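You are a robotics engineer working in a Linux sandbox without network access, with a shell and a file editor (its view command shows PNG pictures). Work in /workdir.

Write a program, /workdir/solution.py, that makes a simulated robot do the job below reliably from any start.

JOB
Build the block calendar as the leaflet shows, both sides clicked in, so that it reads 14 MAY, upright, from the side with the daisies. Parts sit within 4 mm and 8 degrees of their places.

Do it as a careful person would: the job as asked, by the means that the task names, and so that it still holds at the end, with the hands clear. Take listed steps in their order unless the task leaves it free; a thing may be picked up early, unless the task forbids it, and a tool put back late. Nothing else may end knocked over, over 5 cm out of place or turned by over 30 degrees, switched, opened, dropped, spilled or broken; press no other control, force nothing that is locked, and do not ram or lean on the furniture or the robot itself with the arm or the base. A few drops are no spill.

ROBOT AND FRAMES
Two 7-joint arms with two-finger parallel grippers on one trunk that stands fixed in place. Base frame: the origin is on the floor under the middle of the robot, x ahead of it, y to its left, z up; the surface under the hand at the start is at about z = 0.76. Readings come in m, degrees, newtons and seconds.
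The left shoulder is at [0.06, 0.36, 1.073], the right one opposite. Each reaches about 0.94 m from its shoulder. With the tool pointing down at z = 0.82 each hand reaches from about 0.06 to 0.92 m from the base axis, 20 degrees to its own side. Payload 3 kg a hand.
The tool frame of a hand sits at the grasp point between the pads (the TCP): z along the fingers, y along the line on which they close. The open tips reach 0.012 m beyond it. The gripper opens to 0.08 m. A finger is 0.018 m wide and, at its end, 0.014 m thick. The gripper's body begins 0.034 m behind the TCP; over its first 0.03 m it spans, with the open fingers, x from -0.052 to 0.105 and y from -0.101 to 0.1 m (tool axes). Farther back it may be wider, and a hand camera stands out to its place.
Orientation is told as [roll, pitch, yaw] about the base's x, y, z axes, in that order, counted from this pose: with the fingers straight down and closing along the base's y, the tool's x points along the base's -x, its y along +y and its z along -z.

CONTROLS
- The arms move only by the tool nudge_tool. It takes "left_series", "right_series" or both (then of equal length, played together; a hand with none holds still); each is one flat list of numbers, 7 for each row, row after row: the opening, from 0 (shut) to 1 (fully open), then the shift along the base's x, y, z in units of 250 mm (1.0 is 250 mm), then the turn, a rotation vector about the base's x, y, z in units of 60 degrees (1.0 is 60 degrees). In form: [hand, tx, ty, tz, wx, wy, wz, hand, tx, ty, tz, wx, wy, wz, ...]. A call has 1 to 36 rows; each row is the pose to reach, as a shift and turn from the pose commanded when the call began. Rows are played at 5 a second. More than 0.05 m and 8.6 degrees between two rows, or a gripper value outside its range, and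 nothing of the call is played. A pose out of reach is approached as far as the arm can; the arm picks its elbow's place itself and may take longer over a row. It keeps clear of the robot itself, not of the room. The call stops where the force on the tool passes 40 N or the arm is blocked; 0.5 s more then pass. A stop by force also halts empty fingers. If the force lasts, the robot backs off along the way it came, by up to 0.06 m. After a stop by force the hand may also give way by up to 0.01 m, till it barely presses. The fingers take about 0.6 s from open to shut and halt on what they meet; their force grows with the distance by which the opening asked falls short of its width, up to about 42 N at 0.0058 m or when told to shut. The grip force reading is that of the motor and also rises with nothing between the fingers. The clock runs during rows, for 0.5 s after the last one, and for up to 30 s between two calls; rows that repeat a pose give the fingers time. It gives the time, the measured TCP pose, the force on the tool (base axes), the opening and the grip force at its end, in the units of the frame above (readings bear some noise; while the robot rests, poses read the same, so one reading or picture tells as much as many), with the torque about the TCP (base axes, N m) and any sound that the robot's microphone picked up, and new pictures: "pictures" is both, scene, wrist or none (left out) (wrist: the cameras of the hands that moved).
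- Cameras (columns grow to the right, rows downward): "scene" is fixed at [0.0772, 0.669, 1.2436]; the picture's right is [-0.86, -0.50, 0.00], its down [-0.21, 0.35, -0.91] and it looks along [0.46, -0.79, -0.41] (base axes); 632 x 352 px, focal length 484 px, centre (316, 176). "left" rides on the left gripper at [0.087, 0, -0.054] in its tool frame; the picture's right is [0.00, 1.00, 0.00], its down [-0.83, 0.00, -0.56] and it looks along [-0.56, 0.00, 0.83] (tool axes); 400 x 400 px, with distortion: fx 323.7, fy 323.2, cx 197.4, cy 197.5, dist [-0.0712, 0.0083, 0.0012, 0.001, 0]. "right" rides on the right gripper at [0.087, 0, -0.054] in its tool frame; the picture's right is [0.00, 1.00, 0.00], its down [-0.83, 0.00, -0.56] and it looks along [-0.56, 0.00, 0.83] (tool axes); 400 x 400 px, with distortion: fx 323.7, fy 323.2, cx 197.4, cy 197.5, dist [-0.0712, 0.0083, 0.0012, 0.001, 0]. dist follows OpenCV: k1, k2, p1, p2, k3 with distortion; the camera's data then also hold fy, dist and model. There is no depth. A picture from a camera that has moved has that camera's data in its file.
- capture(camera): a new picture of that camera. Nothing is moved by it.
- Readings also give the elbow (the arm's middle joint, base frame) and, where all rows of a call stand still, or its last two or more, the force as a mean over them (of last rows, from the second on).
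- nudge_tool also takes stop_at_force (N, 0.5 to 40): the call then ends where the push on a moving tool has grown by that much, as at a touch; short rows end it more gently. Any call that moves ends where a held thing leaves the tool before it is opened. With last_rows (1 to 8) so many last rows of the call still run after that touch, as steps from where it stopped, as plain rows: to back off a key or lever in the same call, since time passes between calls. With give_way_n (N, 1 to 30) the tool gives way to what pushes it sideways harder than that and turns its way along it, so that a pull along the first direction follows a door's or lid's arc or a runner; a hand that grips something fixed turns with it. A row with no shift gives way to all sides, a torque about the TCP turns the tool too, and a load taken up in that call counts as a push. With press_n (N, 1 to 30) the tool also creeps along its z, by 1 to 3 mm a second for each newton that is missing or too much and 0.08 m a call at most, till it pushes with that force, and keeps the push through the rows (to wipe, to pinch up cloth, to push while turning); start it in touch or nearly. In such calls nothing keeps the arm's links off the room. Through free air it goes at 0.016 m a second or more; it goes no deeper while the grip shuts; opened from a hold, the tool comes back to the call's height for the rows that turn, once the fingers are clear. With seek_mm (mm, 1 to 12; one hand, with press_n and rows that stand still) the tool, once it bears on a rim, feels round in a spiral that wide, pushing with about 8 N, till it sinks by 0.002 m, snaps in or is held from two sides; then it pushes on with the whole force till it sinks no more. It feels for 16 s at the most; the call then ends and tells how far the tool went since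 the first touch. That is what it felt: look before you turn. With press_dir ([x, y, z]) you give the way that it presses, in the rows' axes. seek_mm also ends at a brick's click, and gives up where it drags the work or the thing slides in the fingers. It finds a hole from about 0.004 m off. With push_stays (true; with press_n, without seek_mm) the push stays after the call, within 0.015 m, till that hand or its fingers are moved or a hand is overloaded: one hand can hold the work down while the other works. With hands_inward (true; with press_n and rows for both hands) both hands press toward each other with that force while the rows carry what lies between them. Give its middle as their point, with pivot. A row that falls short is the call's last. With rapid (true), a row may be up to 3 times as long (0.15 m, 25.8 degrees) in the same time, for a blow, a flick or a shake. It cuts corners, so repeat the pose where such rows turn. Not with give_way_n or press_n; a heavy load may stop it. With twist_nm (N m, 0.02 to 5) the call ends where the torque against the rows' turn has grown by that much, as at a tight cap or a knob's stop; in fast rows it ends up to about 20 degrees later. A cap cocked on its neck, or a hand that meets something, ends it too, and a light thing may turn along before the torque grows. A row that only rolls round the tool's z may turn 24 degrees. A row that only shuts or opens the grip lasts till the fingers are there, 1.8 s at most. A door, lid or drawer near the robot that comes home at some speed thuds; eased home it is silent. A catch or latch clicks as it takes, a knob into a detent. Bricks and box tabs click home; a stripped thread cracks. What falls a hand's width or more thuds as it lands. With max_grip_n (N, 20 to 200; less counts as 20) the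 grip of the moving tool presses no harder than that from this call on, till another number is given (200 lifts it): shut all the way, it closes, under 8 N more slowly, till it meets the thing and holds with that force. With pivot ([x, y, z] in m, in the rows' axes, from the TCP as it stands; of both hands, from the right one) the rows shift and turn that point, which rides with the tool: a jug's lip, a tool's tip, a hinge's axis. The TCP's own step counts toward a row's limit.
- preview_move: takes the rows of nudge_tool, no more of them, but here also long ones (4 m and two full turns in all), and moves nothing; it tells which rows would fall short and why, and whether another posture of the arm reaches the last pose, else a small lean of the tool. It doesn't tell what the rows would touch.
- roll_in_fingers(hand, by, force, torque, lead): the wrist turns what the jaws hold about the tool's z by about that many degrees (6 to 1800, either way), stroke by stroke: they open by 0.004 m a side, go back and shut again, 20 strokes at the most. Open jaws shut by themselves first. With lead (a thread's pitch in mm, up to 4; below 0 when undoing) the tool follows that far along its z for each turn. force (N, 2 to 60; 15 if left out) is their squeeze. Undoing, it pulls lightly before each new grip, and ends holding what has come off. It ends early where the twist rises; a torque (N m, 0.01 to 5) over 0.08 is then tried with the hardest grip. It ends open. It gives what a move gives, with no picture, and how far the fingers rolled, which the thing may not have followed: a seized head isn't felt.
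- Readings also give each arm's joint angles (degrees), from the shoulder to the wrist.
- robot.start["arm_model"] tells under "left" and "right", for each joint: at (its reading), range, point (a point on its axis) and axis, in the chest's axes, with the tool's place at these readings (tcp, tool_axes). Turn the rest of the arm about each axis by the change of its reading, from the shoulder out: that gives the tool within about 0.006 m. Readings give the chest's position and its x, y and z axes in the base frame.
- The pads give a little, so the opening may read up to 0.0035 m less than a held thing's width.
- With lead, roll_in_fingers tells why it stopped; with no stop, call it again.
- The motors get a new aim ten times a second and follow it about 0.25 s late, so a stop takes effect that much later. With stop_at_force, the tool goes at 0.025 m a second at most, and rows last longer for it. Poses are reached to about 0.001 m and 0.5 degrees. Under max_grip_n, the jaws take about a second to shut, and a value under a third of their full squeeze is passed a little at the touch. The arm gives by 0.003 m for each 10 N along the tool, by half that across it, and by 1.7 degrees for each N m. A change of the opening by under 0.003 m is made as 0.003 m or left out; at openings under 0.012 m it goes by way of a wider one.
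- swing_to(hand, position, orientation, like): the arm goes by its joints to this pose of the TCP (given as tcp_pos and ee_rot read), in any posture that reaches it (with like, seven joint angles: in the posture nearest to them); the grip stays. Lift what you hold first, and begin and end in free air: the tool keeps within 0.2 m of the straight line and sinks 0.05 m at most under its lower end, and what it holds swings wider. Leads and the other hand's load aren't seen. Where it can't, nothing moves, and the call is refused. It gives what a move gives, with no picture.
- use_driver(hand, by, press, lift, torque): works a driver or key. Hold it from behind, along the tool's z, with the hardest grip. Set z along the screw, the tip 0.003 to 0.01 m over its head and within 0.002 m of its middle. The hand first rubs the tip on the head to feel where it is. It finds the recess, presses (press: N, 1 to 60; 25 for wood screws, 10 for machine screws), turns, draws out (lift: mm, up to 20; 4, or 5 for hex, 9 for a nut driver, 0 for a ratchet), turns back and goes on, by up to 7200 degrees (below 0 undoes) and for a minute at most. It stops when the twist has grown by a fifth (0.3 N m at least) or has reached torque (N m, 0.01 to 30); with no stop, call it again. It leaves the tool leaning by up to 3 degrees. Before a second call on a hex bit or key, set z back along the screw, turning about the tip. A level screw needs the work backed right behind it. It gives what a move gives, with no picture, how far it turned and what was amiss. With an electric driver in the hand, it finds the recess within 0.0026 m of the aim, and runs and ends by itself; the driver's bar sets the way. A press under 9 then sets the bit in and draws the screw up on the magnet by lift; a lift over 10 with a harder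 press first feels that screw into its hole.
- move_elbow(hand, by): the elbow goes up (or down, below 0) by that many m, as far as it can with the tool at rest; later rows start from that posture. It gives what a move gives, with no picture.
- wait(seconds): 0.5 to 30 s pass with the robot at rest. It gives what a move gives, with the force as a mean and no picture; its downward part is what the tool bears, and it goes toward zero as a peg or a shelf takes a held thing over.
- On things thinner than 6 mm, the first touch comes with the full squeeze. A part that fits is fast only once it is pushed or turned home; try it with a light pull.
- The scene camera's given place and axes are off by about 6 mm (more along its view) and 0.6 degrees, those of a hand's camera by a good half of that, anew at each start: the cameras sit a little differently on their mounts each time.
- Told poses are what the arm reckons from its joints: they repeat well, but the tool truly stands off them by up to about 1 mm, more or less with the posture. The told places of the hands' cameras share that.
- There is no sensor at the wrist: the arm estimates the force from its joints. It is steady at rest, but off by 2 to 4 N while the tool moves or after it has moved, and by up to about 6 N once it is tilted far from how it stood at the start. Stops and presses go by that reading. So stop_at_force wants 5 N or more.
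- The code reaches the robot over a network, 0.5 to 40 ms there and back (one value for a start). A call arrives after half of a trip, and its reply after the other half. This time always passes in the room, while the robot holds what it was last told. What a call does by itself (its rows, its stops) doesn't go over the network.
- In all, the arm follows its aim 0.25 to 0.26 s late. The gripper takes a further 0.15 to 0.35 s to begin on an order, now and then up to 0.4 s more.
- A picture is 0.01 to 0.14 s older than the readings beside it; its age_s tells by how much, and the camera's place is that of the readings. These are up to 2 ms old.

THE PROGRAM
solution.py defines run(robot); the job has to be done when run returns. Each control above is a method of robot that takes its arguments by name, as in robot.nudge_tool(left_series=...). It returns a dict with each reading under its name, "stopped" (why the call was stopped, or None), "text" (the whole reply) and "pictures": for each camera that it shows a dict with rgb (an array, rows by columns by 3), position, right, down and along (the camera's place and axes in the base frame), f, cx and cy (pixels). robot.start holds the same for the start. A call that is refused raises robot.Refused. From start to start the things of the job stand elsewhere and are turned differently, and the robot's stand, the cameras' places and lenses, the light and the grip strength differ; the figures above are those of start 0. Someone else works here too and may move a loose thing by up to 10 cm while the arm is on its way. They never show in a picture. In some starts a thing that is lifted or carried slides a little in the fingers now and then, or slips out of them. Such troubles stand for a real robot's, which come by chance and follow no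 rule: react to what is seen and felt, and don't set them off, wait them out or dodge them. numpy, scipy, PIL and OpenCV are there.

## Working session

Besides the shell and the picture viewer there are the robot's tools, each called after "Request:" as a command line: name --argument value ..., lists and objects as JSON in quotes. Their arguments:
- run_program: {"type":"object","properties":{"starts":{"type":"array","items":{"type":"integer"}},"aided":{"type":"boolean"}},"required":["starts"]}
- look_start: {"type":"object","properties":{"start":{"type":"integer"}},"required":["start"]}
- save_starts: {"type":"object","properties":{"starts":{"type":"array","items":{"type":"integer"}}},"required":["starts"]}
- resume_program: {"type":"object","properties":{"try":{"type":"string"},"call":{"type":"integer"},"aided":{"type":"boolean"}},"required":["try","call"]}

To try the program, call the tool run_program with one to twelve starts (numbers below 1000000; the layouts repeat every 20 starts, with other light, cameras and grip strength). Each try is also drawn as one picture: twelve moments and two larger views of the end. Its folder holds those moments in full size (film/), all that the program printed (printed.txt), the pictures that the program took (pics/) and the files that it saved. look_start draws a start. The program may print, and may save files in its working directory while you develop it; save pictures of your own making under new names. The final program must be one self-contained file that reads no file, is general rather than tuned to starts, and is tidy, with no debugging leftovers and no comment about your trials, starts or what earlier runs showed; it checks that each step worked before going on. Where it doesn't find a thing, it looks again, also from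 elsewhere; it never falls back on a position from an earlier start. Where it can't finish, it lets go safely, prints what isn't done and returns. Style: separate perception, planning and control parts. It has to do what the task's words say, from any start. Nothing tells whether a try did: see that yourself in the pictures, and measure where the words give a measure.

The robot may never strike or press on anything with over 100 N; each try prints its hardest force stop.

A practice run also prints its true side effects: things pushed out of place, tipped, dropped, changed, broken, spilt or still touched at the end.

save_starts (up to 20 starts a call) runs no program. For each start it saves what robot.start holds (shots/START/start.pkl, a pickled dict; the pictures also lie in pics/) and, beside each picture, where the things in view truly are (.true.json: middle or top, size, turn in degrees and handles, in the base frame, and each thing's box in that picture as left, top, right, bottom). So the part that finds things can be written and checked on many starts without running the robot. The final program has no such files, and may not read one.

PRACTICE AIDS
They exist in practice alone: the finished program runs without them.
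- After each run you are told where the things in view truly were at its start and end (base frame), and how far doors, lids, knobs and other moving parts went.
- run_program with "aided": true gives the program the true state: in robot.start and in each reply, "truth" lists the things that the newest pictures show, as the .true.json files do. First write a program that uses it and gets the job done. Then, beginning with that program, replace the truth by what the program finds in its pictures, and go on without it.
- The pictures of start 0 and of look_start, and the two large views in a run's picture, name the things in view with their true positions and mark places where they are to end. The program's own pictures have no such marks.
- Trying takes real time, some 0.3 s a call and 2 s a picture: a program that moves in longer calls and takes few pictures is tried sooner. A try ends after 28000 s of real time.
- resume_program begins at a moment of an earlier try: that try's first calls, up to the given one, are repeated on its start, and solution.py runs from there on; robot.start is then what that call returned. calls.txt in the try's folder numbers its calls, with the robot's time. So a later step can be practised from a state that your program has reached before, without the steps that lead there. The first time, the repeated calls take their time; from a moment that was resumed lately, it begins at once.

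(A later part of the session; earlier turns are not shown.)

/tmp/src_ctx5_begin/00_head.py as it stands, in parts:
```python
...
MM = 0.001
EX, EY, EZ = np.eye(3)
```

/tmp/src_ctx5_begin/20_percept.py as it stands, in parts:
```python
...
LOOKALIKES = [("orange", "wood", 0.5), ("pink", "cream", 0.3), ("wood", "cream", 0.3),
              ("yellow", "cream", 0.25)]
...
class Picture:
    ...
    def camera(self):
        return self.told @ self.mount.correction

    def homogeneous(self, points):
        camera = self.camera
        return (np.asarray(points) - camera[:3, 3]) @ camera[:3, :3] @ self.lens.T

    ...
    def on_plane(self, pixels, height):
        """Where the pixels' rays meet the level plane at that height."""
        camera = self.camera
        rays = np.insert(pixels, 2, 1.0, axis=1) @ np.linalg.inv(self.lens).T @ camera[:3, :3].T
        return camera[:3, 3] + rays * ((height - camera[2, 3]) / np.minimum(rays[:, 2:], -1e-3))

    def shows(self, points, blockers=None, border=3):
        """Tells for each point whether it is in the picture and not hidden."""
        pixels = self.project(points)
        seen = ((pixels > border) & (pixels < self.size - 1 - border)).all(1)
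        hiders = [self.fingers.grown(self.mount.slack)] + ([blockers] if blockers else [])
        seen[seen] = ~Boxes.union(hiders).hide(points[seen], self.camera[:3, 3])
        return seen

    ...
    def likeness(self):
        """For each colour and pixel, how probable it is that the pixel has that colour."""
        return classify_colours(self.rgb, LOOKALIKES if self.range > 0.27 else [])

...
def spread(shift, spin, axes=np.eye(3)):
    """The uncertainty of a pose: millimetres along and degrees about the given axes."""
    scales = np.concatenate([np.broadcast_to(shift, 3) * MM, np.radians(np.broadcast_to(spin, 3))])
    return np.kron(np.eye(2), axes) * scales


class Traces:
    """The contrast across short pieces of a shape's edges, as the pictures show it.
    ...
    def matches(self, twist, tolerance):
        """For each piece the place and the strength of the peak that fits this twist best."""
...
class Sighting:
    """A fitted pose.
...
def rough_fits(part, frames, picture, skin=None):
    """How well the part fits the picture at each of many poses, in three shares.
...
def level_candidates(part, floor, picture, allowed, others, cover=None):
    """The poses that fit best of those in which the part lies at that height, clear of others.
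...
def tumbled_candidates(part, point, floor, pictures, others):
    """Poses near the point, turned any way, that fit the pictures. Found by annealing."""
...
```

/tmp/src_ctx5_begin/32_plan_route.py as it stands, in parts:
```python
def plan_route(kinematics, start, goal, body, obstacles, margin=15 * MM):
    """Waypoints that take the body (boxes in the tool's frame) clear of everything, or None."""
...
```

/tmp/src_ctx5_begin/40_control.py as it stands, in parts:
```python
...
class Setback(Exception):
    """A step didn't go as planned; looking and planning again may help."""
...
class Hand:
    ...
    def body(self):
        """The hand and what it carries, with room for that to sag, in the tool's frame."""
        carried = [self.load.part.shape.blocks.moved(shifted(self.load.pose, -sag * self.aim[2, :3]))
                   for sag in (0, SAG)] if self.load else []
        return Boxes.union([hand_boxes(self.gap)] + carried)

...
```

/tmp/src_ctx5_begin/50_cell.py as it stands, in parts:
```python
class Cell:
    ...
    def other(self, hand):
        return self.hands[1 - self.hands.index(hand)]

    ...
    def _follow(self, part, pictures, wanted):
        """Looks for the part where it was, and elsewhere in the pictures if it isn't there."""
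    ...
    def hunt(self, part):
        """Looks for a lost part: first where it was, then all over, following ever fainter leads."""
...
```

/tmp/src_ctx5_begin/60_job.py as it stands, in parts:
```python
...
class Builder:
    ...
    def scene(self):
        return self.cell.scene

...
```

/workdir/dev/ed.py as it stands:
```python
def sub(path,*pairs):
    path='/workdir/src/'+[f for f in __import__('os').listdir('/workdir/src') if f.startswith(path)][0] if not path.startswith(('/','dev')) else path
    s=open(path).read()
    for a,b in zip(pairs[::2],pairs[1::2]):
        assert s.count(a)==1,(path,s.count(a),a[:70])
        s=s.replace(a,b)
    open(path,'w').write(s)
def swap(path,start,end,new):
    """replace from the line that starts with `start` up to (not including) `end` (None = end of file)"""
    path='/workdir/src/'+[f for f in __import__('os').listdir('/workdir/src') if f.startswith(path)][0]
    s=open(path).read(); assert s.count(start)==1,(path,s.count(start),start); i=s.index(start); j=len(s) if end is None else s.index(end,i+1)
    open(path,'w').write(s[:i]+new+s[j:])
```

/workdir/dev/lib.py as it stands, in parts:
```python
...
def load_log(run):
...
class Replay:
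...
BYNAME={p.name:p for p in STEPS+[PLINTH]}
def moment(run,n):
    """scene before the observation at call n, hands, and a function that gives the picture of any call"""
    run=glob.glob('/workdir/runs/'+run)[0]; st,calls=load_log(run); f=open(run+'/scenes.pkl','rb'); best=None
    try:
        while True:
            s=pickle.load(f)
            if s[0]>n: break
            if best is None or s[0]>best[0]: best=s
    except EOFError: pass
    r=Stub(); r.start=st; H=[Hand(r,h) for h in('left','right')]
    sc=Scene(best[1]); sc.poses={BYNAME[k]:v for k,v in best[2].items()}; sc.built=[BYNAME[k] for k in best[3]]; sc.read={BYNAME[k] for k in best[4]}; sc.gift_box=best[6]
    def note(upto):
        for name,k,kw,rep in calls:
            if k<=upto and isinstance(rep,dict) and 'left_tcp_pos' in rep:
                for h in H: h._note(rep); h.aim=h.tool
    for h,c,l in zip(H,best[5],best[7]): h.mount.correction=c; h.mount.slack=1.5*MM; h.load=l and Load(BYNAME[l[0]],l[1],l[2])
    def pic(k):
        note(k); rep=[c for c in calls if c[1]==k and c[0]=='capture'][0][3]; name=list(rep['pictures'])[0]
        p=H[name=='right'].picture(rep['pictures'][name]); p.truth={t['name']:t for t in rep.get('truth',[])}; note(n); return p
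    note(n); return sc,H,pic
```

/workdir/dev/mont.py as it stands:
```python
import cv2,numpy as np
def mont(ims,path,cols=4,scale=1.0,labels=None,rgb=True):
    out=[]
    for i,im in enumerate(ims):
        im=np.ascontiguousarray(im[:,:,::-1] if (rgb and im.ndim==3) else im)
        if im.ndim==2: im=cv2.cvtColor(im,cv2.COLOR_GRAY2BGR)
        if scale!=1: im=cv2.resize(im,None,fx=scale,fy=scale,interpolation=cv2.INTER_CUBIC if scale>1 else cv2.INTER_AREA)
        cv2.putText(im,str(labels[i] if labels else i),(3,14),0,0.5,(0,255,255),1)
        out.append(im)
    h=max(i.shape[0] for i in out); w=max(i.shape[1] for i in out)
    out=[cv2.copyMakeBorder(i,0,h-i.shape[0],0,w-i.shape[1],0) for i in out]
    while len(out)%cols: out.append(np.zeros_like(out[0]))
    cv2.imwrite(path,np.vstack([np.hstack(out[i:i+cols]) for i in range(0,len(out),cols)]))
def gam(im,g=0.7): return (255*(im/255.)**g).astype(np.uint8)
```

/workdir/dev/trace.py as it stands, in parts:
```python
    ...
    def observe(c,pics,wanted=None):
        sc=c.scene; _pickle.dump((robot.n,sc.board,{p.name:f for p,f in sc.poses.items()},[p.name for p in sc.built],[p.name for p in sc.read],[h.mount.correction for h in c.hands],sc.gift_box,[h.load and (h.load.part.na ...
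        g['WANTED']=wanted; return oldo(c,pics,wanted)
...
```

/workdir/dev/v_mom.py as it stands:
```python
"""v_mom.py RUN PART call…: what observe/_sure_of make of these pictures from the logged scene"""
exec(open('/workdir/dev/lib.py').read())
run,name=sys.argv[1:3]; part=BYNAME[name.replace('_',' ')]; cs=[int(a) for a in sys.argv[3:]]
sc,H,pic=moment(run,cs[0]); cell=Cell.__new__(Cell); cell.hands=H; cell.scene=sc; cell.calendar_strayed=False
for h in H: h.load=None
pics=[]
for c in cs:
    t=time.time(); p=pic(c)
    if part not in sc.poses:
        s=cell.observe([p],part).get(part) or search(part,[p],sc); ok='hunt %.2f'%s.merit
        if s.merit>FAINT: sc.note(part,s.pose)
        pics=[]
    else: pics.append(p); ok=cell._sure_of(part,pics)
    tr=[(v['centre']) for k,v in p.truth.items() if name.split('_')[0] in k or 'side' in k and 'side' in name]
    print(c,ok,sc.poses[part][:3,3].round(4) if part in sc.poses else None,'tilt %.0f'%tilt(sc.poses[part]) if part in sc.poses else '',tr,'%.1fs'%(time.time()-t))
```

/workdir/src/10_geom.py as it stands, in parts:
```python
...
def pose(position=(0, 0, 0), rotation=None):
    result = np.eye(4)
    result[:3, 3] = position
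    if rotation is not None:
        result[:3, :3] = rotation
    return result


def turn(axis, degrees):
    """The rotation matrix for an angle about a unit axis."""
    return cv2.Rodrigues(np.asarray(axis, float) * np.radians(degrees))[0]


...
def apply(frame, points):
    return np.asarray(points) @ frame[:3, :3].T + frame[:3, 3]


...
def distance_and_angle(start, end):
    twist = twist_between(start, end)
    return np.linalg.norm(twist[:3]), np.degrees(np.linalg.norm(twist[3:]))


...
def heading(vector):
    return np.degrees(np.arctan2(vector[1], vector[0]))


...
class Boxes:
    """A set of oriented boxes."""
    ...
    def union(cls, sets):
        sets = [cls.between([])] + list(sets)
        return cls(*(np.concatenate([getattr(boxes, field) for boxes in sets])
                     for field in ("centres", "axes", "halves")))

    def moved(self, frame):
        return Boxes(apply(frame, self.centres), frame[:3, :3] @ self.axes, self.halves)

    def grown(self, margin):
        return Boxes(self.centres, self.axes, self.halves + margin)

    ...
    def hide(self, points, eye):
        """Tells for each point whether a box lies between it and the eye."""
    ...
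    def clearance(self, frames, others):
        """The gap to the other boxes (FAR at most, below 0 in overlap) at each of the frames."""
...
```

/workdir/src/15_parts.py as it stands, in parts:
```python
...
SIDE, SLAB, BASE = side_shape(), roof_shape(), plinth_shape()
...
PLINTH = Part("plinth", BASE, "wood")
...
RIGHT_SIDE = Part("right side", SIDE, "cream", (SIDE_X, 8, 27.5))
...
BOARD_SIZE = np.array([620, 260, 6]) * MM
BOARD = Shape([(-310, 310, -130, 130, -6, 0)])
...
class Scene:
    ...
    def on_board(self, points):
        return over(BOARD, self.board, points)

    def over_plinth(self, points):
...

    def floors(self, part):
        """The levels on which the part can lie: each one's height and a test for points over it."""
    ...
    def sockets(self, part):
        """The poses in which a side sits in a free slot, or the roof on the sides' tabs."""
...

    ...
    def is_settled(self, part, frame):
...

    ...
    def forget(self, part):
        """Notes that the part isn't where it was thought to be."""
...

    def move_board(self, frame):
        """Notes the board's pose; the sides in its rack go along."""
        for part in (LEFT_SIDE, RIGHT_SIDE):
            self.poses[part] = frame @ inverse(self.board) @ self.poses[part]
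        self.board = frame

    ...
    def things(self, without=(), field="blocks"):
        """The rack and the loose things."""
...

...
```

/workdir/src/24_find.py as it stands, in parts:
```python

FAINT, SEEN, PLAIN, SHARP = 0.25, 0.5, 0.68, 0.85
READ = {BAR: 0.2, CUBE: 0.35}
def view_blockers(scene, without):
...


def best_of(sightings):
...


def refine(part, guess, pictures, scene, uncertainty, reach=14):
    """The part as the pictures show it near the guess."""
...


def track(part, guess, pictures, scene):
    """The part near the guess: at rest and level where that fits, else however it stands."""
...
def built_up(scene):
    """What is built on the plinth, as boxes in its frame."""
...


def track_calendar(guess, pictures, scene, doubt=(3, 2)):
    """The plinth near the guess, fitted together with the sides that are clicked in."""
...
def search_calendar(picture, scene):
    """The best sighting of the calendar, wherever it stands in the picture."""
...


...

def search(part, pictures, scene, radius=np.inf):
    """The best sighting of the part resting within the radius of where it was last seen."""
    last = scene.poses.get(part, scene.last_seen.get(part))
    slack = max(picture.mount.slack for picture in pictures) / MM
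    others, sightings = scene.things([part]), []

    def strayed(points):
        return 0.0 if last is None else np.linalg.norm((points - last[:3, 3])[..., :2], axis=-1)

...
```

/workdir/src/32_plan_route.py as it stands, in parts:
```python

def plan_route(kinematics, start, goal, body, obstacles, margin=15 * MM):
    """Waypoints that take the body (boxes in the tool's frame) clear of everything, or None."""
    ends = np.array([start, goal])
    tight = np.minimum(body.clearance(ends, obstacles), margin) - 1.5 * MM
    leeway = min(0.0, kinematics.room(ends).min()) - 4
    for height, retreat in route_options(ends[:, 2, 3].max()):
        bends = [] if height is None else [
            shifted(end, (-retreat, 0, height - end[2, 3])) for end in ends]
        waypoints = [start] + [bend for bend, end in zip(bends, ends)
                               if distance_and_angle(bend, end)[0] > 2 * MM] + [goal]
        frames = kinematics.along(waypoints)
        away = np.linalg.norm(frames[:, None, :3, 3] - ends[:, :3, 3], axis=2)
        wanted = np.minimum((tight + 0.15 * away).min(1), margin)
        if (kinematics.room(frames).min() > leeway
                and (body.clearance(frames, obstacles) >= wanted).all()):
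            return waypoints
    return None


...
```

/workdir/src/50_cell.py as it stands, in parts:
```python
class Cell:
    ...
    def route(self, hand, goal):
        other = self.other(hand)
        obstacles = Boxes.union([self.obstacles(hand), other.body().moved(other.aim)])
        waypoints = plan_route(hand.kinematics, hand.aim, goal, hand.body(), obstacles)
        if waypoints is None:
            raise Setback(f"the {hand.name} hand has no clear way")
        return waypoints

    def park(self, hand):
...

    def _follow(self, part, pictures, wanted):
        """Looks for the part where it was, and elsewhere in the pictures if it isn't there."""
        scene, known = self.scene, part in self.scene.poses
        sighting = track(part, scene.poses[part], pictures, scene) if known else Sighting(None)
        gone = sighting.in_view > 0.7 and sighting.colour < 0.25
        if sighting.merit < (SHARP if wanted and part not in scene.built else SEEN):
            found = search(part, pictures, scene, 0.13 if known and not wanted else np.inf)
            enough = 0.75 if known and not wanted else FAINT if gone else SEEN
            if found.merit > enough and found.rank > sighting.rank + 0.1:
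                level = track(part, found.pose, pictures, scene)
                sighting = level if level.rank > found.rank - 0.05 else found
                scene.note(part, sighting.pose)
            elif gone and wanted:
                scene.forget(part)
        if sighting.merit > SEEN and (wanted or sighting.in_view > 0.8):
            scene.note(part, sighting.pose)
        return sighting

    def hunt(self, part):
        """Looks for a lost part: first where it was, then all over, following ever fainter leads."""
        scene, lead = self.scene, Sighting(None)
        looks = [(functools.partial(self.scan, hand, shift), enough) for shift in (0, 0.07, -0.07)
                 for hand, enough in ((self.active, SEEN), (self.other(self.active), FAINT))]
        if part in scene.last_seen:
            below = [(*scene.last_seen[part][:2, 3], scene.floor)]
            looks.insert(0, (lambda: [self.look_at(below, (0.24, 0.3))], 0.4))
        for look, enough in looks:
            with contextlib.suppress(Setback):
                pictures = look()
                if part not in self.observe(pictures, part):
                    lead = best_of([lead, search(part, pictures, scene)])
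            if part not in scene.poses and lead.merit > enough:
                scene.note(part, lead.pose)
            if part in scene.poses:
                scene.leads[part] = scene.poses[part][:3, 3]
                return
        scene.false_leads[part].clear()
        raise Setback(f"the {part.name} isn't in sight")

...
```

View /workdir/dev/m.png

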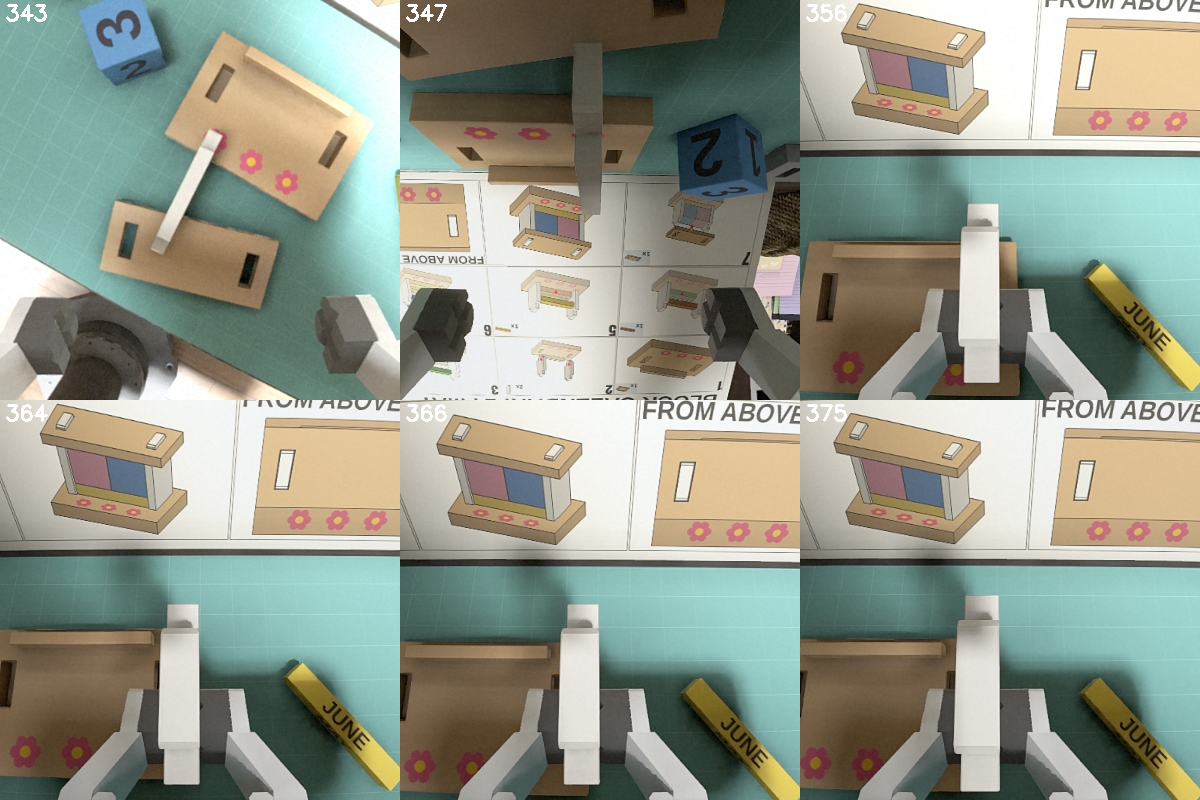

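```bash
cd /workdir; python3 - <<'E'
import glob,re,pickle,os
for run in sorted(glob.glob('runs/02[3-9]*')):
    if not os.path.exists(run+'/trace.txt'): continue
    L=open(run+'/trace.txt').read().split('\n'); cur=None; out=[]
    for i,l in enumerate(L):
        if 'TRANSFER' in l: cur=l; first=True
        if cur and 'True' in cur.split('->')[1] and ('side' in cur or 'roof' in cur) and 'track_load' in l and first:
            f=[m for m in L[i+1:i+12] if ' feel ' in m]
            if not f: continue
            first=False; e=f[0].split('err ')[1].split()[:3]
            nxt=[]
            for m in L[i+1:]:
                if 'TRANSFER' in m or 'sits' in m: break
                if 'seek' in m: nxt.append('SEEK')
                if 'track_cal' in m and nxt: nxt.append('d(%s)'%' '.join(m.split(' d ')[1].split()[:2]))
            out.append('%s:t%s %s%s'%('R' if 'roof' in cur else 'S',cur.split('tilt ')[-1].split()[0],e[2] if float(e[2])<5 else '['+' '.join(e)+']',' '+' '.join(nxt[:3]) if nxt else ''))
    print(run[5:],' | '.join(out))
E
```

```text
024_start0 S:t0 2.3
024_start10 S:t15 3.3 | S:t0 [-0.1 0.0 8.3] | R:t0 3.0 SEEK d(-1.8 2.8) SEEK | R:t15 [1.0 0.5 12.7] SEEK d(0.9 -1.7)
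024_start12 S:t0 1.1 | S:t0 [-0.1 -0.3 8.7]
024_start13 S:t22 [-0.2 0.4 9.0] | S:t8 2.1
024_start18 S:t0 [0.4 0.1 8.4] | S:t0 1.6 | R:t0 1.6
024_start8 S:t30 2.1 | S:t15 1.2 | R:t0 0.1
026_start0 S:t0 1.6 | S:t0 [0.2 0.3 8.2] | R:t0 [-0.4 -0.6 10.0] SEEK d(1.2 -0.4)
026_start12 S:t0 1.1 | S:t0 1.5 | R:t0 0.2
026_start13 S:t22 1.7 | S:t8 1.8 | R:t0 [0.1 -0.2 12.5] SEEK d(-0.5 0.7)
026_start5 S:t0 1.2 | S:t0 1.3 | R:t15 [0.1 0.0 13.4] SEEK d(0.4 -1.3)
026_start6 S:t0 [-0.3 0.4 9.2] | S:t0 1.4 | R:t0 0.3
026_start7 S:t8 1.1 | S:t0 1.2
027_start11 S:t0 1.3 | S:t0 1.5 | R:t22 0.4 | R:t0 0.2
027_start14 S:t0 1.7 | S:t0 1.4 | R:t0 0.7
027_start15 S:t0 [0.3 -0.2 9.6] | S:t0 1.7 | R:t15 [0.3 0.7 13.8] SEEK d(-0.3 1.1)
027_start16 S:t0 [-0.1 0.3 9.7] | S:t0 1.4 | R:t8 0.0
027_start17 S:t0 1.5 | S:t0 1.1 | R:t15 0.3 | R:t0 [-0.2 0.8 10.9] SEEK d(1.4 0.6)
027_start9 S:t0 1.4 | S:t60 [-0.0 -0.2 8.2] | R:t0 [0.5 0.5 12.6] SEEK d(0.1 0.6)
028_start11 S:t0 [-0.3 0.3 8.3] | S:t0 1.3 | R:t15 [-0.2 0.1 10.5] SEEK d(-2.4 -0.2)
028_start17 S:t0 1.5 | S:t15 [0.2 -0.5 10.8] SEEK d(3.4 4.7) d(-0.2 0.2) | R:t8 0.3
028_start5 S:t46 [0.4 0.1 7.1] | S:t15 [-0.5 0.4 8.7] SEEK d(2.1 -0.6) | R:t0 [0.5 0.1 13.1] SEEK d(0.9 0.8)
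028_start7 S:t8 1.0 | S:t0 1.3 | R:t0 -0.0
029_start21 S:t53 [0.4 -0.7 8.8] SEEK d(7.1 -2.0) d(0.1 -1.5) | S:t0 [-0.3 0.3 10.3] SEEK d(1.3 2.3) | S:t0 1.9
029_start22 S:t0 [0.4 -0.5 9.7] SEEK d(2.7 -2.1)
029_start23 S:t0 0.5
029_start24 S:t39 [-0.0 0.3 9.9] | S:t0 [-0.1 -0.2 25.3] | S:t0 [0.3 -0.2 9.7] | R:t22 [0.6 0.1 10.8] SEEK d(-2.3 2.1)
029_start26 
029_start28 S:t30 [0.2 0.2 8.0] | S:t44 1.4 | R:t0 -0.5
```

```bash
cd /workdir; cat > /tmp/e13.py <<'E'
exec(open('/workdir/dev/ed.py').read())
swap('24_','def search(part, pictures',None,'''def sobered(picture, part, scene):
    """A copy in which the part's colour counts for less where it might be there without it.

    That is on the fingers, the rack, the leaflet, things of that colour and all off the board.
    """
    unlike = [other for other in scene.poses if other is part or other.colour != part.colour]
    decoys = Boxes.union([view_blockers(scene, unlike), picture.fingers]).grown(2 * MM)
    columns, rows = np.meshgrid(*(np.arange(1.5, size, 4) for size in picture.size))
    ends = picture.on_plane(np.column_stack([columns.ravel(), rows.ravel()]), scene.floor + 3 * MM)
    doubtful = decoys.hide(ends, picture.camera[:3, 3]) | ~scene.on_board(ends)
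    limit = cv2.erode(np.float32(1 - 0.5 * doubtful.reshape(rows.shape)), np.ones((3, 3)))
    sober = copy.copy(picture)
    sober.edginess = picture.edginess
    sober.likeness = {part.colour: np.minimum(picture.likeness[part.colour],
                                              cv2.resize(limit, picture.size))}
    return sober


def suspicion(part, frame, picture, sober):
    """What speaks against a pose: its colour goes on past its outline, or would be there anyway."""
    covered, spilt, _ = rough_fits(part, frame[None], sober)
    return 0.25 * spilt[0] + 0.4 * (rough_fits(part, frame[None], picture)[0] - covered)[0]


def find_patch(part, pictures, scene):
    """A rough pose at the largest patch of the part's colour that nothing else explains."""
    best, largest = None, 150 * MM ** 2
    for picture in pictures:
        mask = np.uint8(sobered(picture, part, scene).likeness[part.colour] > 0.6)
        _, _, stats, middles = cv2.connectedComponentsWithStats(
            cv2.morphologyEx(mask, cv2.MORPH_OPEN, np.ones((5, 5), np.uint8)))
        spots = picture.on_plane(middles[1:], scene.floor + 15 * MM)
        scales = picture.homogeneous(spots)[:, 2] / picture.lens[0, 0]
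        for spot, area in zip(spots, stats[1:, cv2.CC_STAT_AREA] * scales ** 2):
            if area > largest and scene.untried(part, spot[None])[0]:
                best, largest = pose(spot, part.shape.stance), area
    return best


def search(part, pictures, scene, radius=np.inf):
    """The best sighting of the part resting within the radius of where it was last seen."""
    last = scene.poses.get(part, scene.last_seen.get(part))
    slack = max(picture.mount.slack for picture in pictures) / MM
    uncertainty = spread((2 + slack, 2 + slack, slack), (2, 2, 6))
    others = scene.things([part])
    sightings = [refine(part, socket, pictures, scene, uncertainty) for socket in scene.sockets(part)]

    def strayed(points):
        return 0.0 if last is None else np.linalg.norm((points - last[:3, 3])[..., :2], axis=-1)

    def allowed(covers, points):
        return covers(points) & (strayed(points) < radius) & scene.untried(part, points)

    for picture in pictures:
        sober = sobered(picture, part, scene)
        same_hand = [other for other in pictures if other.mount is picture.mount]
        for floor, covers in scene.floors(part):
            odd = floor > scene.floor and (last is None or not scene.over_plinth(last[:3, 3]))
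            for guess in level_candidates(part, floor, sober, functools.partial(allowed, covers),
                                          others):
                sighting = refine(part, guess, same_hand, scene, uncertainty)
                sighting.doubt = (suspicion(part, sighting.pose, picture, sober) + 0.12 * odd
                                  + 0.5 * max(strayed(guess[:3, 3]) - 0.12, 0))
                sightings.append(sighting)
    return best_of(sighting for sighting in sightings if sighting.merit > FAINT)


def search_tumbled(part, guess, pictures, scene):
    """The part about where the guess is, however it leans, from pictures of different sides."""
    blockers = view_blockers(scene, [part])
    sober = [sobered(picture, part, scene) for picture in pictures]

    def judged(sighting):
        gaps = part.shape.solids.clearance(sighting.pose, blockers)[0]
        corners = apply(sighting.pose, part.shape.corners)
        propped = (gaps < 3 * MM or scene.is_settled(part, sighting.pose)
                   or 0 < scene.on_board(corners).mean() < 1)
        sighting.doubt = 0.25 * (gaps < -3 * MM or not propped) + 0.8 * np.mean(
            [suspicion(part, sighting.pose, *pair) for pair in zip(pictures, sober)])
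        return sighting

    guesses = tumbled_candidates(part, guess[:3, 3], scene.floor - BOARD_SIZE[2], sober,
                                 Boxes.union([blockers, BOARD.blocks.moved(scene.board)]))
    if part.shape is SIDE:
        guesses += [frame @ pose(3 * MM * EZ, turn(EX, 180)) for frame in guesses]
    best = best_of(judged(refine(part, frame, pictures, scene, spread(3, 6)))
                   for frame in guesses + [guess] + scene.sockets(part))
    best, plain = (judged(track(part, frame, pictures, scene)) for frame in (best.pose, guess))
    return plain if plain.rank > best.rank - 0.08 else best
''')
sub('15_','''    def move_board(self, frame):''','''    def untried(self, part, points):
        """Tells for each point whether it is away from the leads that came to nothing."""
        tried = np.reshape(self.false_leads[part], (-1, 1, 3))
        return (np.linalg.norm((points - tried)[..., :2], axis=2) > 0.025).all(0)

    def move_board(self, frame):''')
sub('50_','''            enough = 0.75 if known and not wanted else FAINT if gone else SEEN
''','''            enough = 0.75 if known and not wanted else SEEN
''','''            elif gone and wanted:
                scene.forget(part)
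''','''            elif gone and wanted:
                if (patch := find_patch(part, pictures, scene)) is None:
                    scene.forget(part)
                else:
                    scene.note(part, patch)
''','''                if part not in self.observe(pictures, part):
                    lead = best_of([lead, search(part, pictures, scene)])
''','''                if part not in self.observe(pictures, part):
                    if (patch := find_patch(part, pictures, scene)) is not None:
                        scene.note(part, patch)
                    lead = best_of([lead, search(part, pictures, scene)])
''')
sub('32_','''def plan_route(kinematics, start, goal, body, obstacles, margin=15 * MM):''','''def plan_route(kinematics, start, goal, body, obstacles, margin):''')
sub('50_','''        waypoints = plan_route(hand.kinematics, hand.aim, goal, hand.body(), obstacles)
        if waypoints is None:
            raise Setback(f"the {hand.name} hand has no clear way")
        return waypoints
''','''        for margin in (15 * MM, 7 * MM, 2 * MM):
            waypoints = plan_route(hand.kinematics, hand.aim, goal, hand.body(), obstacles, margin)
            if waypoints is not None:
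                return waypoints
        raise Setback(f"the {hand.name} hand has no clear way")
''')
E
python3 /tmp/e13.py
cat > dev/v_lead.py <<'E'
"""v_lead.py RUN PART from to x y z: search/patch on each picture against the true place"""
exec(open('/workdir/dev/lib.py').read())
run,name=sys.argv[1:3]; part=BYNAME[name.replace('_',' ')]; lo,hi=map(int,sys.argv[3:5]); true=np.array(sys.argv[5:8],float)
st,calls=load_log(glob.glob('/workdir/runs/'+run)[0]); cs=[n for nm,n,k,rep in calls if nm=='capture' and lo<=n<=hi]
sc,H,pic=moment(run,cs[0]); sc.forget(part); out=[]
for c in cs:
    p=pic(c); vis=p.shows(true[None])[0]; t=time.time(); s=search(part,[p],sc); pa=find_patch(part,[p],sc)
    d=lambda f:'%.0f'%(np.linalg.norm((f[:3,3]-true)[:2])*1000) if f is not None else '-'
    out.append('%d%s s%.2f@%s p@%s'%(c,'V' if vis else '',s.merit,d(s.pose),d(pa)))
print(' | '.join(out))
E
python3 dev/v_lead.py 029_start21 right_side 60 200 0.665 0.037 0.8;  python3 dev/v_lead.py 029_start22 left_side 101 215 0.633 0.092 0.787; python3 dev/v_lead.py 029_start26 right_side 64 200 0 0 0
```

```text
62V s0.25@27 p@21 | 63V s0.26@31 p@21 | 65 s0.29@192 p@- | 67V s0.34@185 p@3 | 70 s0.52@352 p@- | 72V s0.55@351 p@16 | 74 s0.34@177 p@- | 77 s0.45@180 p@- | 78 s0.45@180 p@- | 80V s0.40@25 p@9 | 82 s0.00@- p@- | 84V s0.44@20 p@8 | 88 s0.63@303 p@36 | 90V s0.37@183 p@19 | 93 s0.38@345 p@- | 95 s0.00@- p@- | 98 s0.25@382 p@- | 100 s0.27@302 p@- | 102V s0.38@33 p@19 | 104 s0.00@- p@307 | 106V s0.34@28 p@12 | 110 s0.69@40 p@36 | 112V s0.54@181 p@16 | 114 s0.00@- p@- | 115 s0.00@- p@- | 117 s0.26@187 p@- | 119 s0.41@180 p@- | 121V s0.34@24 p@9 | 123 s0.29@195 p@- | 125V s0.36@178 p@4 | 129 s0.00@- p@- | 131V s0.58@347 p@17 | 133 s0.39@308 p@- | 135 s0.00@- p@- | 138 s0.00@- p@- | 139 s0.00@-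 p@- | 141V s0.51@30 p@22 | 143V s0.33@28 p@12 | 145V s0.00@- p@8 | 147V s0.33@23 p@8 | 149 s0.34@297 p@- | 151V s0.59@22 p@17 | 155 s0.69@38 p@37 | 157V s0.42@180 p@18 | 160 s0.00@- p@- | 163 s0.00@- p@- | 165 s0.00@- p@- | 167V s0.56@27 p@21 | 169 s0.33@298 p@- | 171V s0.68@18 p@17 | 175 s0.62@37 p@37 | 177V s0.53@181 p@16 | 179 s0.29@318 p@- | 181 s0.30@187 p@- | 183 s0.46@180 p@- | 185V s0.38@23 p@9 | 187 s0.00@- p@- | 189V s0.39@188 p@4 | 193 s0.61@351 p@- | 195V s0.59@348 p@17 | 197 s0.00@- p@- | 199 s0.00@- p@-
103V s0.55@20 p@9 | 105V s0.00@- p@2 | 107 s0.27@218 p@30 | 109 s0.00@- p@- | 111 s0.56@122 p@25 | 113V s0.58@93 p@4 | 114V s0.51@93 p@5 | 116 s0.00@- p@33 | 118 s0.30@101 p@34 | 120V s0.47@18 p@7 | 121V s0.49@18 p@7 | 123V s0.41@114 p@4 | 126 s0.48@160 p@- | 128V s0.50@16 p@5 | 130V s0.33@103 p@2 | 131V s0.31@94 p@2 | 135V s0.33@108 p@2 | 137V s0.56@95 p@8 | 139 s0.28@100 p@29 | 141 s0.00@- p@- | 143V s0.46@15 p@5 | 145V s0.00@- p@3 | 147V s0.33@99 p@2 | 149V s0.48@25 p@10 | 151 s0.38@15 p@25 | 152 s0.37@13 p@25 | 154V s0.51@23 p@14 | 156V s0.48@95 p@5 | 157V s0.51@94 p@5 | 158V s0.51@94 p@5 | 160 s0.27@99 p@35 | 162 s0.32@3 p@18 | 163 s0.33@3 p@18 | 165 s0.00@- p@- | 167V s0.73@39 p@18 | 169V s0.52@17 p@8 | 171V s0.46@94 p@5 | 173V s0.39@98 p@14 | 174V s0.41@98 p@14 | 176V s0.46@95 p@4 | 178 s0.00@- p@33 | 179 s0.00@- p@33 | 181 s0.29@376 p@- | 183V s0.60@19 p@10 | 186V s0.39@99 p@6 | 188V s0.54@93 p@6 | 190V s0.52@27 p@15 | 192V s0.45@22 p@11 | 194V s0.47@95 p@4 | 195V s0.39@122 p@4 | 196V s0.42@122 p@4 | 198V s0.48@104 p@13 | 201 s0.46@421 p@- | 203V s0.62@20 p@5 | 205 s0.00@- p@- | 207 s0.00@- p@- | 209 s0.00@- p@- | 210 s0.00@- p@- | 212 s0.00@- p@- | 214 s0.00@- p@-
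67 s0.00@- p@- | 68 s0.00@- p@- | 70 s0.40@678 p@- | 72V s0.28@677 p@- | 75 s0.42@807 p@- | 77 s0.70@808 p@- | 79 s0.00@- p@- | 83 s0.31@676 p@- | 85 s0.26@682 p@- | 87 s0.00@- p@- | 89 s0.31@748 p@- | 91V s0.47@682 p@- | 94 s0.49@678 p@- | 96 s0.36@674 p@- | 99 s0.00@- p@- | 102 s0.00@- p@- | 103 s0.00@- p@- | 105V s0.00@- p@- | 107V s0.25@512 p@- | 109V s0.00@- p@- | 113 s0.37@671 p@- | 115 s0.29@679 p@- | 119 s0.30@791 p@680 | 121 s0.45@826 p@668 | 124 s0.25@806 p@- | 127 s0.43@805 p@- | 129V s0.00@- p@- | 131V s0.00@- p@- | 133V s0.00@- p@- | 135V s0.00@- p@- | 139 s0.30@679 p@- | 141 s0.29@662 p@- | 145 s0.00@- p@- | 147 s0.00@- p@- | 149 s0.49@675 p@- | 151 s0.00@- p@- | 153V s0.00@- p@- | 155V s0.00@- p@- | 159 s0.51@807 p@- | 161 s0.68@808 p@- | 163 s0.29@687 p@- | 166 s0.00@- p@- | 168V s0.00@- p@- | 170V s0.00@- p@- | 172V s0.29@511 p@- | 174V s0.00@- p@- | 178 s0.31@679 p@- | 180 s0.37@679 p@- | 183 s0.27@798 p@- | 188 s0.00@- p@- | 189 s0.00@- p@- | 191 s0.27@791 p@- | 193V s0.32@686 p@- | 195 s0.66@684 p@- | 197V s0.00@- p@- | 199 s0.00@- p@- | 200 s0.00@- p@-
```

```bash
cd /workdir; cat > /tmp/e14.py <<'E'
exec(open('/workdir/dev/ed.py').read())
sub('24_','''    unlike = [other for other in scene.poses if other is part or other.colour != part.colour]
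''','''    alike = [part.colour] + [other for colour, other, _ in LOOKALIKES if colour == part.colour]
    unlike = [other for other in scene.poses if other is part or other.colour not in alike]
''','the leaflet, things of that colour and all off the board.','the leaflet, things of a like colour and off the board.')
swap('50_','    def _follow(','    def hunt(','''    def _follow(self, part, pictures, wanted):
        """Looks for the part where it was, and elsewhere in the pictures if it isn't there."""
        scene, known = self.scene, part in self.scene.poses
        sought, nearby = wanted and part not in scene.built, known and not wanted
        sighting = track(part, scene.poses[part], pictures, scene) if known else Sighting(None)
        if sighting.merit < (SHARP if sought else SEEN):
            found = search(part, pictures, scene, 0.13 if nearby else np.inf)
            if found.merit > (CLEAR if nearby else SEEN) and found.rank > sighting.rank + 0.1:
                level = track(part, found.pose, pictures, scene)
                sighting = level if level.rank > found.rank - 0.05 else found
        if sought and sighting.merit < CLEAR:
            patch = find_patch(part, pictures, scene)
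            gone = sighting.pose is None or (sighting.in_view > 0.7 and sighting.colour < 0.25)
            if patch is None and gone:
                scene.forget(part)
            elif patch is not None and (
                    gone or distance_and_angle(patch, sighting.pose)[0] > part.shape.radius):
                scene.note(part, patch)
                return Sighting(None)
        if sighting.merit > SEEN and (not nearby or sighting.in_view > 0.8):
            scene.note(part, sighting.pose)
        return sighting

''')
sub('50_','''                    if (patch := find_patch(part, pictures, scene)) is not None:
                        scene.note(part, patch)
''','')
sub('24_','FAINT, SEEN, PLAIN, SHARP = 0.25, 0.5, 0.68, 0.85','FAINT, SEEN, PLAIN, CLEAR, SHARP = 0.25, 0.5, 0.68, 0.75, 0.85')
E
python3 /tmp/e14.py;  python3 dev/v_mom.py 029_start21 right_side 62 63 67 72 80 84;  python3 dev/v_mom.py 029_start22 left_side 103 105 113 120 123; python3 dev/v_mom.py 029_start22 left_side 111 113 120 123;  cat dev/v_cases.py | head -40
```

```text
62 False [0.683 0.048 0.781] tilt 0 [[0.665, 0.037, 0.8]] 1.6s
63 None [0.683 0.048 0.781] tilt 0 [[0.665, 0.037, 0.8]] 1.6s
67 True [0.667 0.037 0.801] tilt 7 [[0.665, 0.037, 0.8]] 2.9s
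72 True [0.667 0.037 0.8  ] tilt 7 [[0.665, 0.037, 0.8]] 2.4s
80 True [0.667 0.037 0.8  ] tilt 7 [[0.665, 0.037, 0.8], [0.738, -0.2, 0.537]] 2.5s
84 True [0.667 0.036 0.801] tilt 7 [[0.665, 0.037, 0.8]] 2.3s
103 False [0.644 0.109 0.77 ] tilt 2 [[0.688, -0.085, 0.811]] 1.4s
105 None [0.632 0.09  0.781] tilt 0 [[0.688, -0.085, 0.811]] 1.1s
113 True [0.636 0.092 0.787] tilt 0 [[0.688, -0.085, 0.811]] 3.2s
120 True [0.636 0.092 0.787] tilt 0 [[0.688, -0.085, 0.811]] 0.4s
123 True [0.635 0.093 0.787] tilt 0 [[0.688, -0.085, 0.811]] 0.3s
111 False [0.657 0.09  0.781] tilt 0 [[0.688, -0.085, 0.811]] 1.3s
113 None [0.633 0.087 0.781] tilt 0 [[0.688, -0.085, 0.811]] 1.5s
120 False [0.633 0.087 0.781] tilt 0 [[0.688, -0.085, 0.811]] 2.8s
123 True [0.636 0.092 0.787] tilt 0 [[0.688, -0.085, 0.811]] 3.5s
import sys; sys.path.insert(0,'/workdir/dev')
from lib import *
S=lambda s:'s%.2f c%.2f v%.2f dbt%.2f m%.2f'%(s.support,s.colour,s.in_view,s.doubt,s.merit)+('' if s.pose is None else ' at %s tilt %.0f'%(s.pose[:3,3].round(4),tilt(s.pose)))
sc,H,pic=moment('024_start0',122); sc.forget(LEFT_SIDE); sc.last_seen[LEFT_SIDE]=H[0].tool; print(H[0].tool[:3,3])
for n in (122,124,131,133):
    p=pic(n); t=time.time(); s=search(LEFT_SIDE,[p],sc); print(n,S(s),'%.1fs'%(time.time()-t),[v['centre'] for k,v in p.truth.items() if 'side' in k])
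sc,H,pic=moment('024_start13',43); sc.forget(ROOF)
st,calls=load_log('/workdir/runs/024_start13'); caps=[c[1] for c in calls if c[0]=='capture' and c[1]<=43]
ov=[pic(n) for n in caps]; ov=[p for p in ov if p.range>.27][-4:]
t=time.time(); print('roof',S(search(ROOF,ov,sc)),'%.1fs'%(time.time()-t),[p.truth.get('calendar roof',{}).get('centre') for p in ov])
sc,H,pic=moment('024_start12',91); p=pic(91); print('green',S(track(GREEN_BAR,sc.poses[GREEN_BAR],[p],sc)),S(search(GREEN_BAR,[p],sc)),p.truth.get('green month bar'))
t=time.time(); print('gift',S(search_gift_box([pic(93),pic(95)],sc)),'%.1fs'%(time.time()-t))
```

```bash
cd /workdir; python3 - <<'E'
import glob,re,numpy as np
S=[]
for f in glob.glob('runs/02[6-9]*/trace.txt'):
    for l in open(f):
        m=re.search(r'^\[(\d+).*track_calendar s(\S+) c(\S+) v\S+ n(\d+) d (.*)',l)
        if m and int(m[4])>25: S.append((float(m[2]),int(m[4]),f[5:-10],m[1],m[5]))
s=np.array([a[0] for a in S]); print(len(s),np.histogram(s,[0,.3,.5,.62,.7,.75,.8,.85,.9,1.01])[0])
for a in sorted(S):
    if a[0]<.75: print(a)
E
cat > /tmp/c4.py <<'E'
exec(open('/workdir/dev/lib.py').read())
for c in (364,366,375):
    sc,H,pic=moment('029_start21',c); p=pic(c); sc.poses[RIGHT_SIDE]=p.tool@H[1].load.pose; t=p.truth.get('calendar plinth'); print(t['centre'],t['yaw'])
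    for s in (track_calendar(sc.poses[PLINTH],[p],sc),track_calendar(sc.poses[PLINTH],[p],sc,(6,4)),search_calendar(p,sc)): print('  %.2f n%.0f'%(s.support,s.length),s.pose[:3,3],heading(s.pose[:,0]).round(1))
E
python3 /tmp/c4.py
```

```text
1001 [  6   5  13  10  11  16  25 123 792]
(0.22, 54, '027_start11', '311', '-0.3 -0.2 0.0 -0.0 0.0 0.5')
(0.25, 81, '027_start17', '246', '-0.5 0.3 -0.2 0.0 -0.1 -0.1')
(0.27, 56, '027_start11', '309', '0.4 -0.7 0.0 0.0 0.0 -0.2')
(0.27, 84, '027_start17', '244', '-0.2 0.2 -0.2 -0.0 -0.1 -0.1')
(0.28, 55, '027_start17', '240', '0.0 3.4 -0.1 -0.0 -0.1 -0.1')
(0.28, 56, '027_start17', '238', '-0.0 -0.5 -0.0 0.0 -0.0 -0.4')
(0.3, 48, '027_start11', '316', '-1.0 0.6 0.0 -0.0 0.0 1.4')
(0.31, 60, '027_start17', '242', '-0.2 -0.3 -0.0 -0.0 -0.0 -0.0')
(0.31, 62, '027_start11', '314', '-0.4 -0.8 0.0 0.0 0.0 -0.3')
(0.33, 59, '027_start11', '318', '0.2 -1.0 0.0 -0.0 0.0 -0.5')
(0.41, 96, '026_start7', '478', '0.1 0.1 -0.1 0.0 -0.1 0.3')
(0.53, 29, '026_start7', '451', '-1.5 0.3 0.6 0.0 -0.0 0.9')
(0.53, 76, '026_start7', '402', '-0.6 0.1 -0.2 0.1 0.1 0.4')
(0.55, 38, '026_start7', '398', '-0.0 -0.1 -0.4 0.0 -0.0 0.7')
(0.55, 52, '026_start7', '477', '-4.4 -0.1 -0.1 -0.0 0.0 0.1')
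(0.55, 88, '029_start21', '411', '2.2 -1.3 -0.3 -0.0 -0.2 0.4')
(0.56, 69, '029_start21', '413', '2.5 -0.9 0.1 -0.0 0.0 0.3')
(0.56, 82, '029_start24', '88', '0.2 0.9 0.2 0.0 0.2 0.9')
(0.57, 29, '026_start7', '450', '-1.6 0.4 0.6 0.0 0.0 0.5')
(0.57, 40, '026_start7', '495', '-1.1 -0.1 0.2 0.0 -0.1 -1.1')
(0.57, 73, '026_start0', '125', '-0.2 2.1 0.1 0.0 0.0 0.1')
(0.58, 68, '026_start7', '459', '0.2 0.2 -0.2 0.0 0.1 -0.3')
(0.6, 69, '026_start0', '127', '-0.3 0.6 -0.7 0.0 -0.1 0.0')
(0.61, 84, '026_start7', '457', '-1.0 -0.0 0.2 -0.0 0.1 -0.2')
(0.62, 71, '026_start0', '123', '-1.9 -0.4 -0.0 -0.0 0.0 -0.2')
(0.63, 80, '026_start7', '460', '0.1 0.1 -0.2 0.1 0.1 -0.1')
(0.64, 41, '029_start21', '364', '7.1 -2.0 0.0 -0.0 0.0 0.5')
(0.66, 35, '026_start7', '464', '-1.2 0.0 0.4 -0.0 -0.1 -0.2')
(0.66, 62, '029_start24', '86', '-0.1 -0.5 0.1 0.0 -0.1 -1.1')
(0.67, 39, '026_start7', '482', '-0.0 -0.2 0.2 -0.0 0.0 0.2')
(0.68, 36, '029_start21', '366', '0.1 -1.5 -0.0 -0.0 -0.0 0.1')
(0.68, 37, '029_start21', '377', '0.2 -1.0 0.1 -0.0 -0.0 0.2')
(0.69, 27, '026_start7', '396', '0.5 -0.0 -0.1 0.1 0.1 -0.2')
(0.69, 35, '029_start21', '375', '1.8 2.8 -0.1 0.0 0.0 0.2')
(0.7, 54, '026_start7', '445', '0.1 -0.6 -0.5 -0.1 -0.0 0.4')
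(0.71, 26, '029_start28', '133', '0.5 -0.1 -0.3 0.0 0.0 0.1')
(0.72, 28, '026_start7', '392', '-0.3 -0.0 -0.2 -0.0 -0.1 0.4')
(0.72, 33, '026_start7', '491', '1.1 -0.5 -0.1 -0.0 0.0 -0.3')
(0.72, 59, '026_start7', '357', '0.0 0.2 -0.2 -0.1 0.0 -0.1')
(0.72, 62, '026_start7', '362', '-0.0 0.4 0.1 -0.0 0.0 -0.0')
(0.73, 41, '026_start7', '475', '0.1 -0.1 0.1 -0.0 -0.0 -0.4')
(0.73, 44, '026_start7', '386', '0.7 -0.5 0.1 -0.0 0.0 -0.3')
(0.73, 69, '026_start7', '394', '0.0 -0.0 0.4 -0.1 -0.0 -0.1')
(0.73, 81, '026_start7', '400', '-0.2 0.4 -0.0 -0.0 -0.1 0.1')
(0.74, 48, '026_start7', '455', '0.8 -0.3 0.0 0.0 -0.0 0.2')
[0.734, 0.023, 0.78] -90.0
  0.78 n39 [0.735 0.014 0.782] -89.7
  0.78 n39 [0.735 0.014 0.782] -89.7
  0.80 n38 [0.735 0.014 0.782] -89.7
[0.734, 0.023, 0.78] -90.0
  0.83 n34 [0.735 0.014 0.782] -89.6
  0.83 n34 [0.735 0.014 0.782] -89.6
  0.83 n34 [0.735 0.014 0.782] -89.6
[0.736, 0.025, 0.78] -89.0
  0.73 n37 [0.737 0.009 0.782] -89.4
  0.85 n40 [0.737 0.016 0.782] -89.4
  0.85 n40 [0.737 0.016 0.782] -89.4
```

```bash
cd /workdir; cat src/22_mount.py | sed -n 1,52p; cat > /tmp/c5.py <<'E'
exec(open('/workdir/dev/lib.py').read())
import re,scipy.linalg as sl
def firm(shape,frame,pics,blockers):
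    tr=Traces(shape,frame,pics,blockers,5); pl,stg=tr.matches(np.zeros(6),1.0); b=np.minimum(2*stg,1)*(np.abs(pl/tr.grain)<1)
    d=tr.slopes[:,:2]/np.linalg.norm(tr.slopes[:,:3],axis=1,keepdims=True)
    E=d.T@(d*tr.weights[:,None]); F=d.T@(d*(tr.weights*b)[:,None])
    return sl.eigh(F,E+2*np.eye(2))[0][0],np.linalg.eigvalsh(F)[0],np.linalg.eigvalsh(E)[0]
R=[]
for run in ['029_start21','029_start24','029_start28','028_start5','028_start7','027_start9','027_start14']:
    L=open('runs/'+run+'/trace.txt').read().split('\n')
    cs=sorted({int(l[1:].split()[0]) for l in L if 'track_load' in l}&{int(l[1:].split()[0]) for l in L if 'track_calendar' in l})
    for c in cs:
        sc,H,pic=moment(run,c); p=pic(c); ld=[h for h in H if h.load]
        if not ld: continue
        h=ld[0]; sc.poses[h.load.part]=p.tool@h.load.pose
        s=track_calendar(sc.poses[PLINTH],[p],sc)
        if s.length<=25 or s.support<.62: continue
        sides=[q for q in sc.built if q.shape is SIDE]; whole=copy.copy(BASE)
        whole.edges=np.concatenate([apply(q.place,q.shape.edges) for q in [PLINTH]+sides]); whole.solids=Boxes.union([BASE.solids,built_up(sc)])
        f=firm(whole,s.pose,[p],view_blockers(sc,[PLINTH]+sc.built)); t=p.truth.get('calendar plinth')
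        R.append((round(f[0],2),round(f[1],1),round(f[2],1),round(s.support,2),run,c,h.load.part.name,t and round(np.linalg.norm(s.pose[:2,3]-t['centre'][:2])*1000,1)))
R.sort()
for r in R[:16]: print(*r)
print(len(R),np.percentile([r[0] for r in R],[25,50,75]))
E
python3 /tmp/c5.py
```

```text
class Mount:
    """How a hand's camera truly sits: a correction to the place that it is told to have."""

    def __init__(self):
        self.correction = np.eye(4)
        self.slack = 6 * MM

    def calibrate(self, pictures, scene, floor_doubt):
        """Makes pictures of the plinth from different sides agree. Returns its pose, or None."""
        plinth, blockers = scene.poses[PLINTH], scene.things(without=[PLINTH])
        doubts = spread((4, 4, 8), 0.6), spread((20, 20, floor_doubt / MM), (0.15, 0.15, 10))
        prior = np.diag(np.concatenate([np.diag(doubt) for doubt in doubts]) ** -2)
        level = BASE.resting(turn(EZ, heading(plinth[:, 0])), *plinth[:2, 3], scene.floor)
        for doubt, reach in ((spread(5, (1, 1, 2)), 24), (spread(1.5, 1), 8), (spread(1, 1), 6)):
            fits = [(picture, fit_edges(BASE, plinth, [picture], doubt, blockers, reach))
                    for picture in pictures]
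            terms = [self._equations(picture, fit, plinth) for picture, fit in fits
                     if fit.support > 0.5]
            if len(terms) < 4:
                break
            slopes, misfits = (np.array(field) for field in zip(*terms))
            drift = np.concatenate([twist_between(np.eye(4), self.correction),
                                    twist_between(level, plinth)])
            weights = np.ones(len(terms))
            for _ in range(5):
                change = np.linalg.solve(
                    np.einsum("n,nij,nik->jk", weights, slopes, slopes) + prior,
                    np.einsum("n,nij,ni->j", weights, slopes, misfits) - prior @ drift)
                left_over = np.linalg.norm(misfits - slopes @ change, axis=1)
                weights = 1 / (1 + (left_over / 4) ** 2)
            self.correction = self.correction @ twisted(np.eye(4), change[:6])
            plinth = twisted(plinth, change[6:])
        else:
            if (left_over < 5).sum() >= max(4, len(pictures) - 2):
                self.slack = 1.5 * MM
                return plinth
        self.correction = np.eye(4)
        return None

    @staticmethod
    def _equations(picture, fit, plinth):
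        """How one sighting depends on the mount's and the plinth's errors, in its own sigmas."""
        axes, eye = picture.camera[:3, :3], picture.camera[:3, 3]
        lever = np.cross(axes.T, plinth[:3, 3] - eye).T
        effect = np.block([[axes, lever], [np.zeros((3, 3)), axes]])
        scatter = np.linalg.inv(fit.information + np.eye(6)) + spread(0.25, 0.1) ** 2
        weight = np.linalg.inv(np.linalg.cholesky(scatter))
        return weight @ np.hstack([-effect, np.eye(6)]), weight @ twist_between(plinth, fit.pose)
0.06 0.6 7.6 0.68 029_start21 377 right side 17.0
0.11 1.0 7.5 0.73 029_start21 375 right side 16.0
0.19 1.3 4.9 0.83 029_start21 366 right side 8.9
0.36 3.4 7.3 0.78 029_start21 364 right side 9.1
0.5 2.1 2.2 0.95 029_start28 341 pink cube 1.5
0.62 3.3 3.3 0.96 029_start24 99 right side 1.8
0.67 4.4 4.6 0.96 029_start28 148 left side 0.7
0.67 17.1 17.5 0.77 029_start28 95 right side 1.0
0.68 17.2 22.4 0.86 029_start24 145 left side 1.0
0.7 23.8 32.2 0.85 027_start14 225 blue cube 1.0
0.7 29.5 39.8 0.83 029_start24 168 green bar 0.9
0.71 16.4 21.1 0.9 028_start7 253 pink cube 1.0
0.72 12.8 15.6 0.92 029_start24 339 blue cube 1.8
0.73 15.3 18.8 0.95 029_start24 125 left side 1.5
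0.75 15.4 18.6 0.93 029_start24 121 left side 1.4
0.77 6.8 6.8 1.0 029_start21 356 right side 0.8
61 [0.77 0.84 0.88]
```

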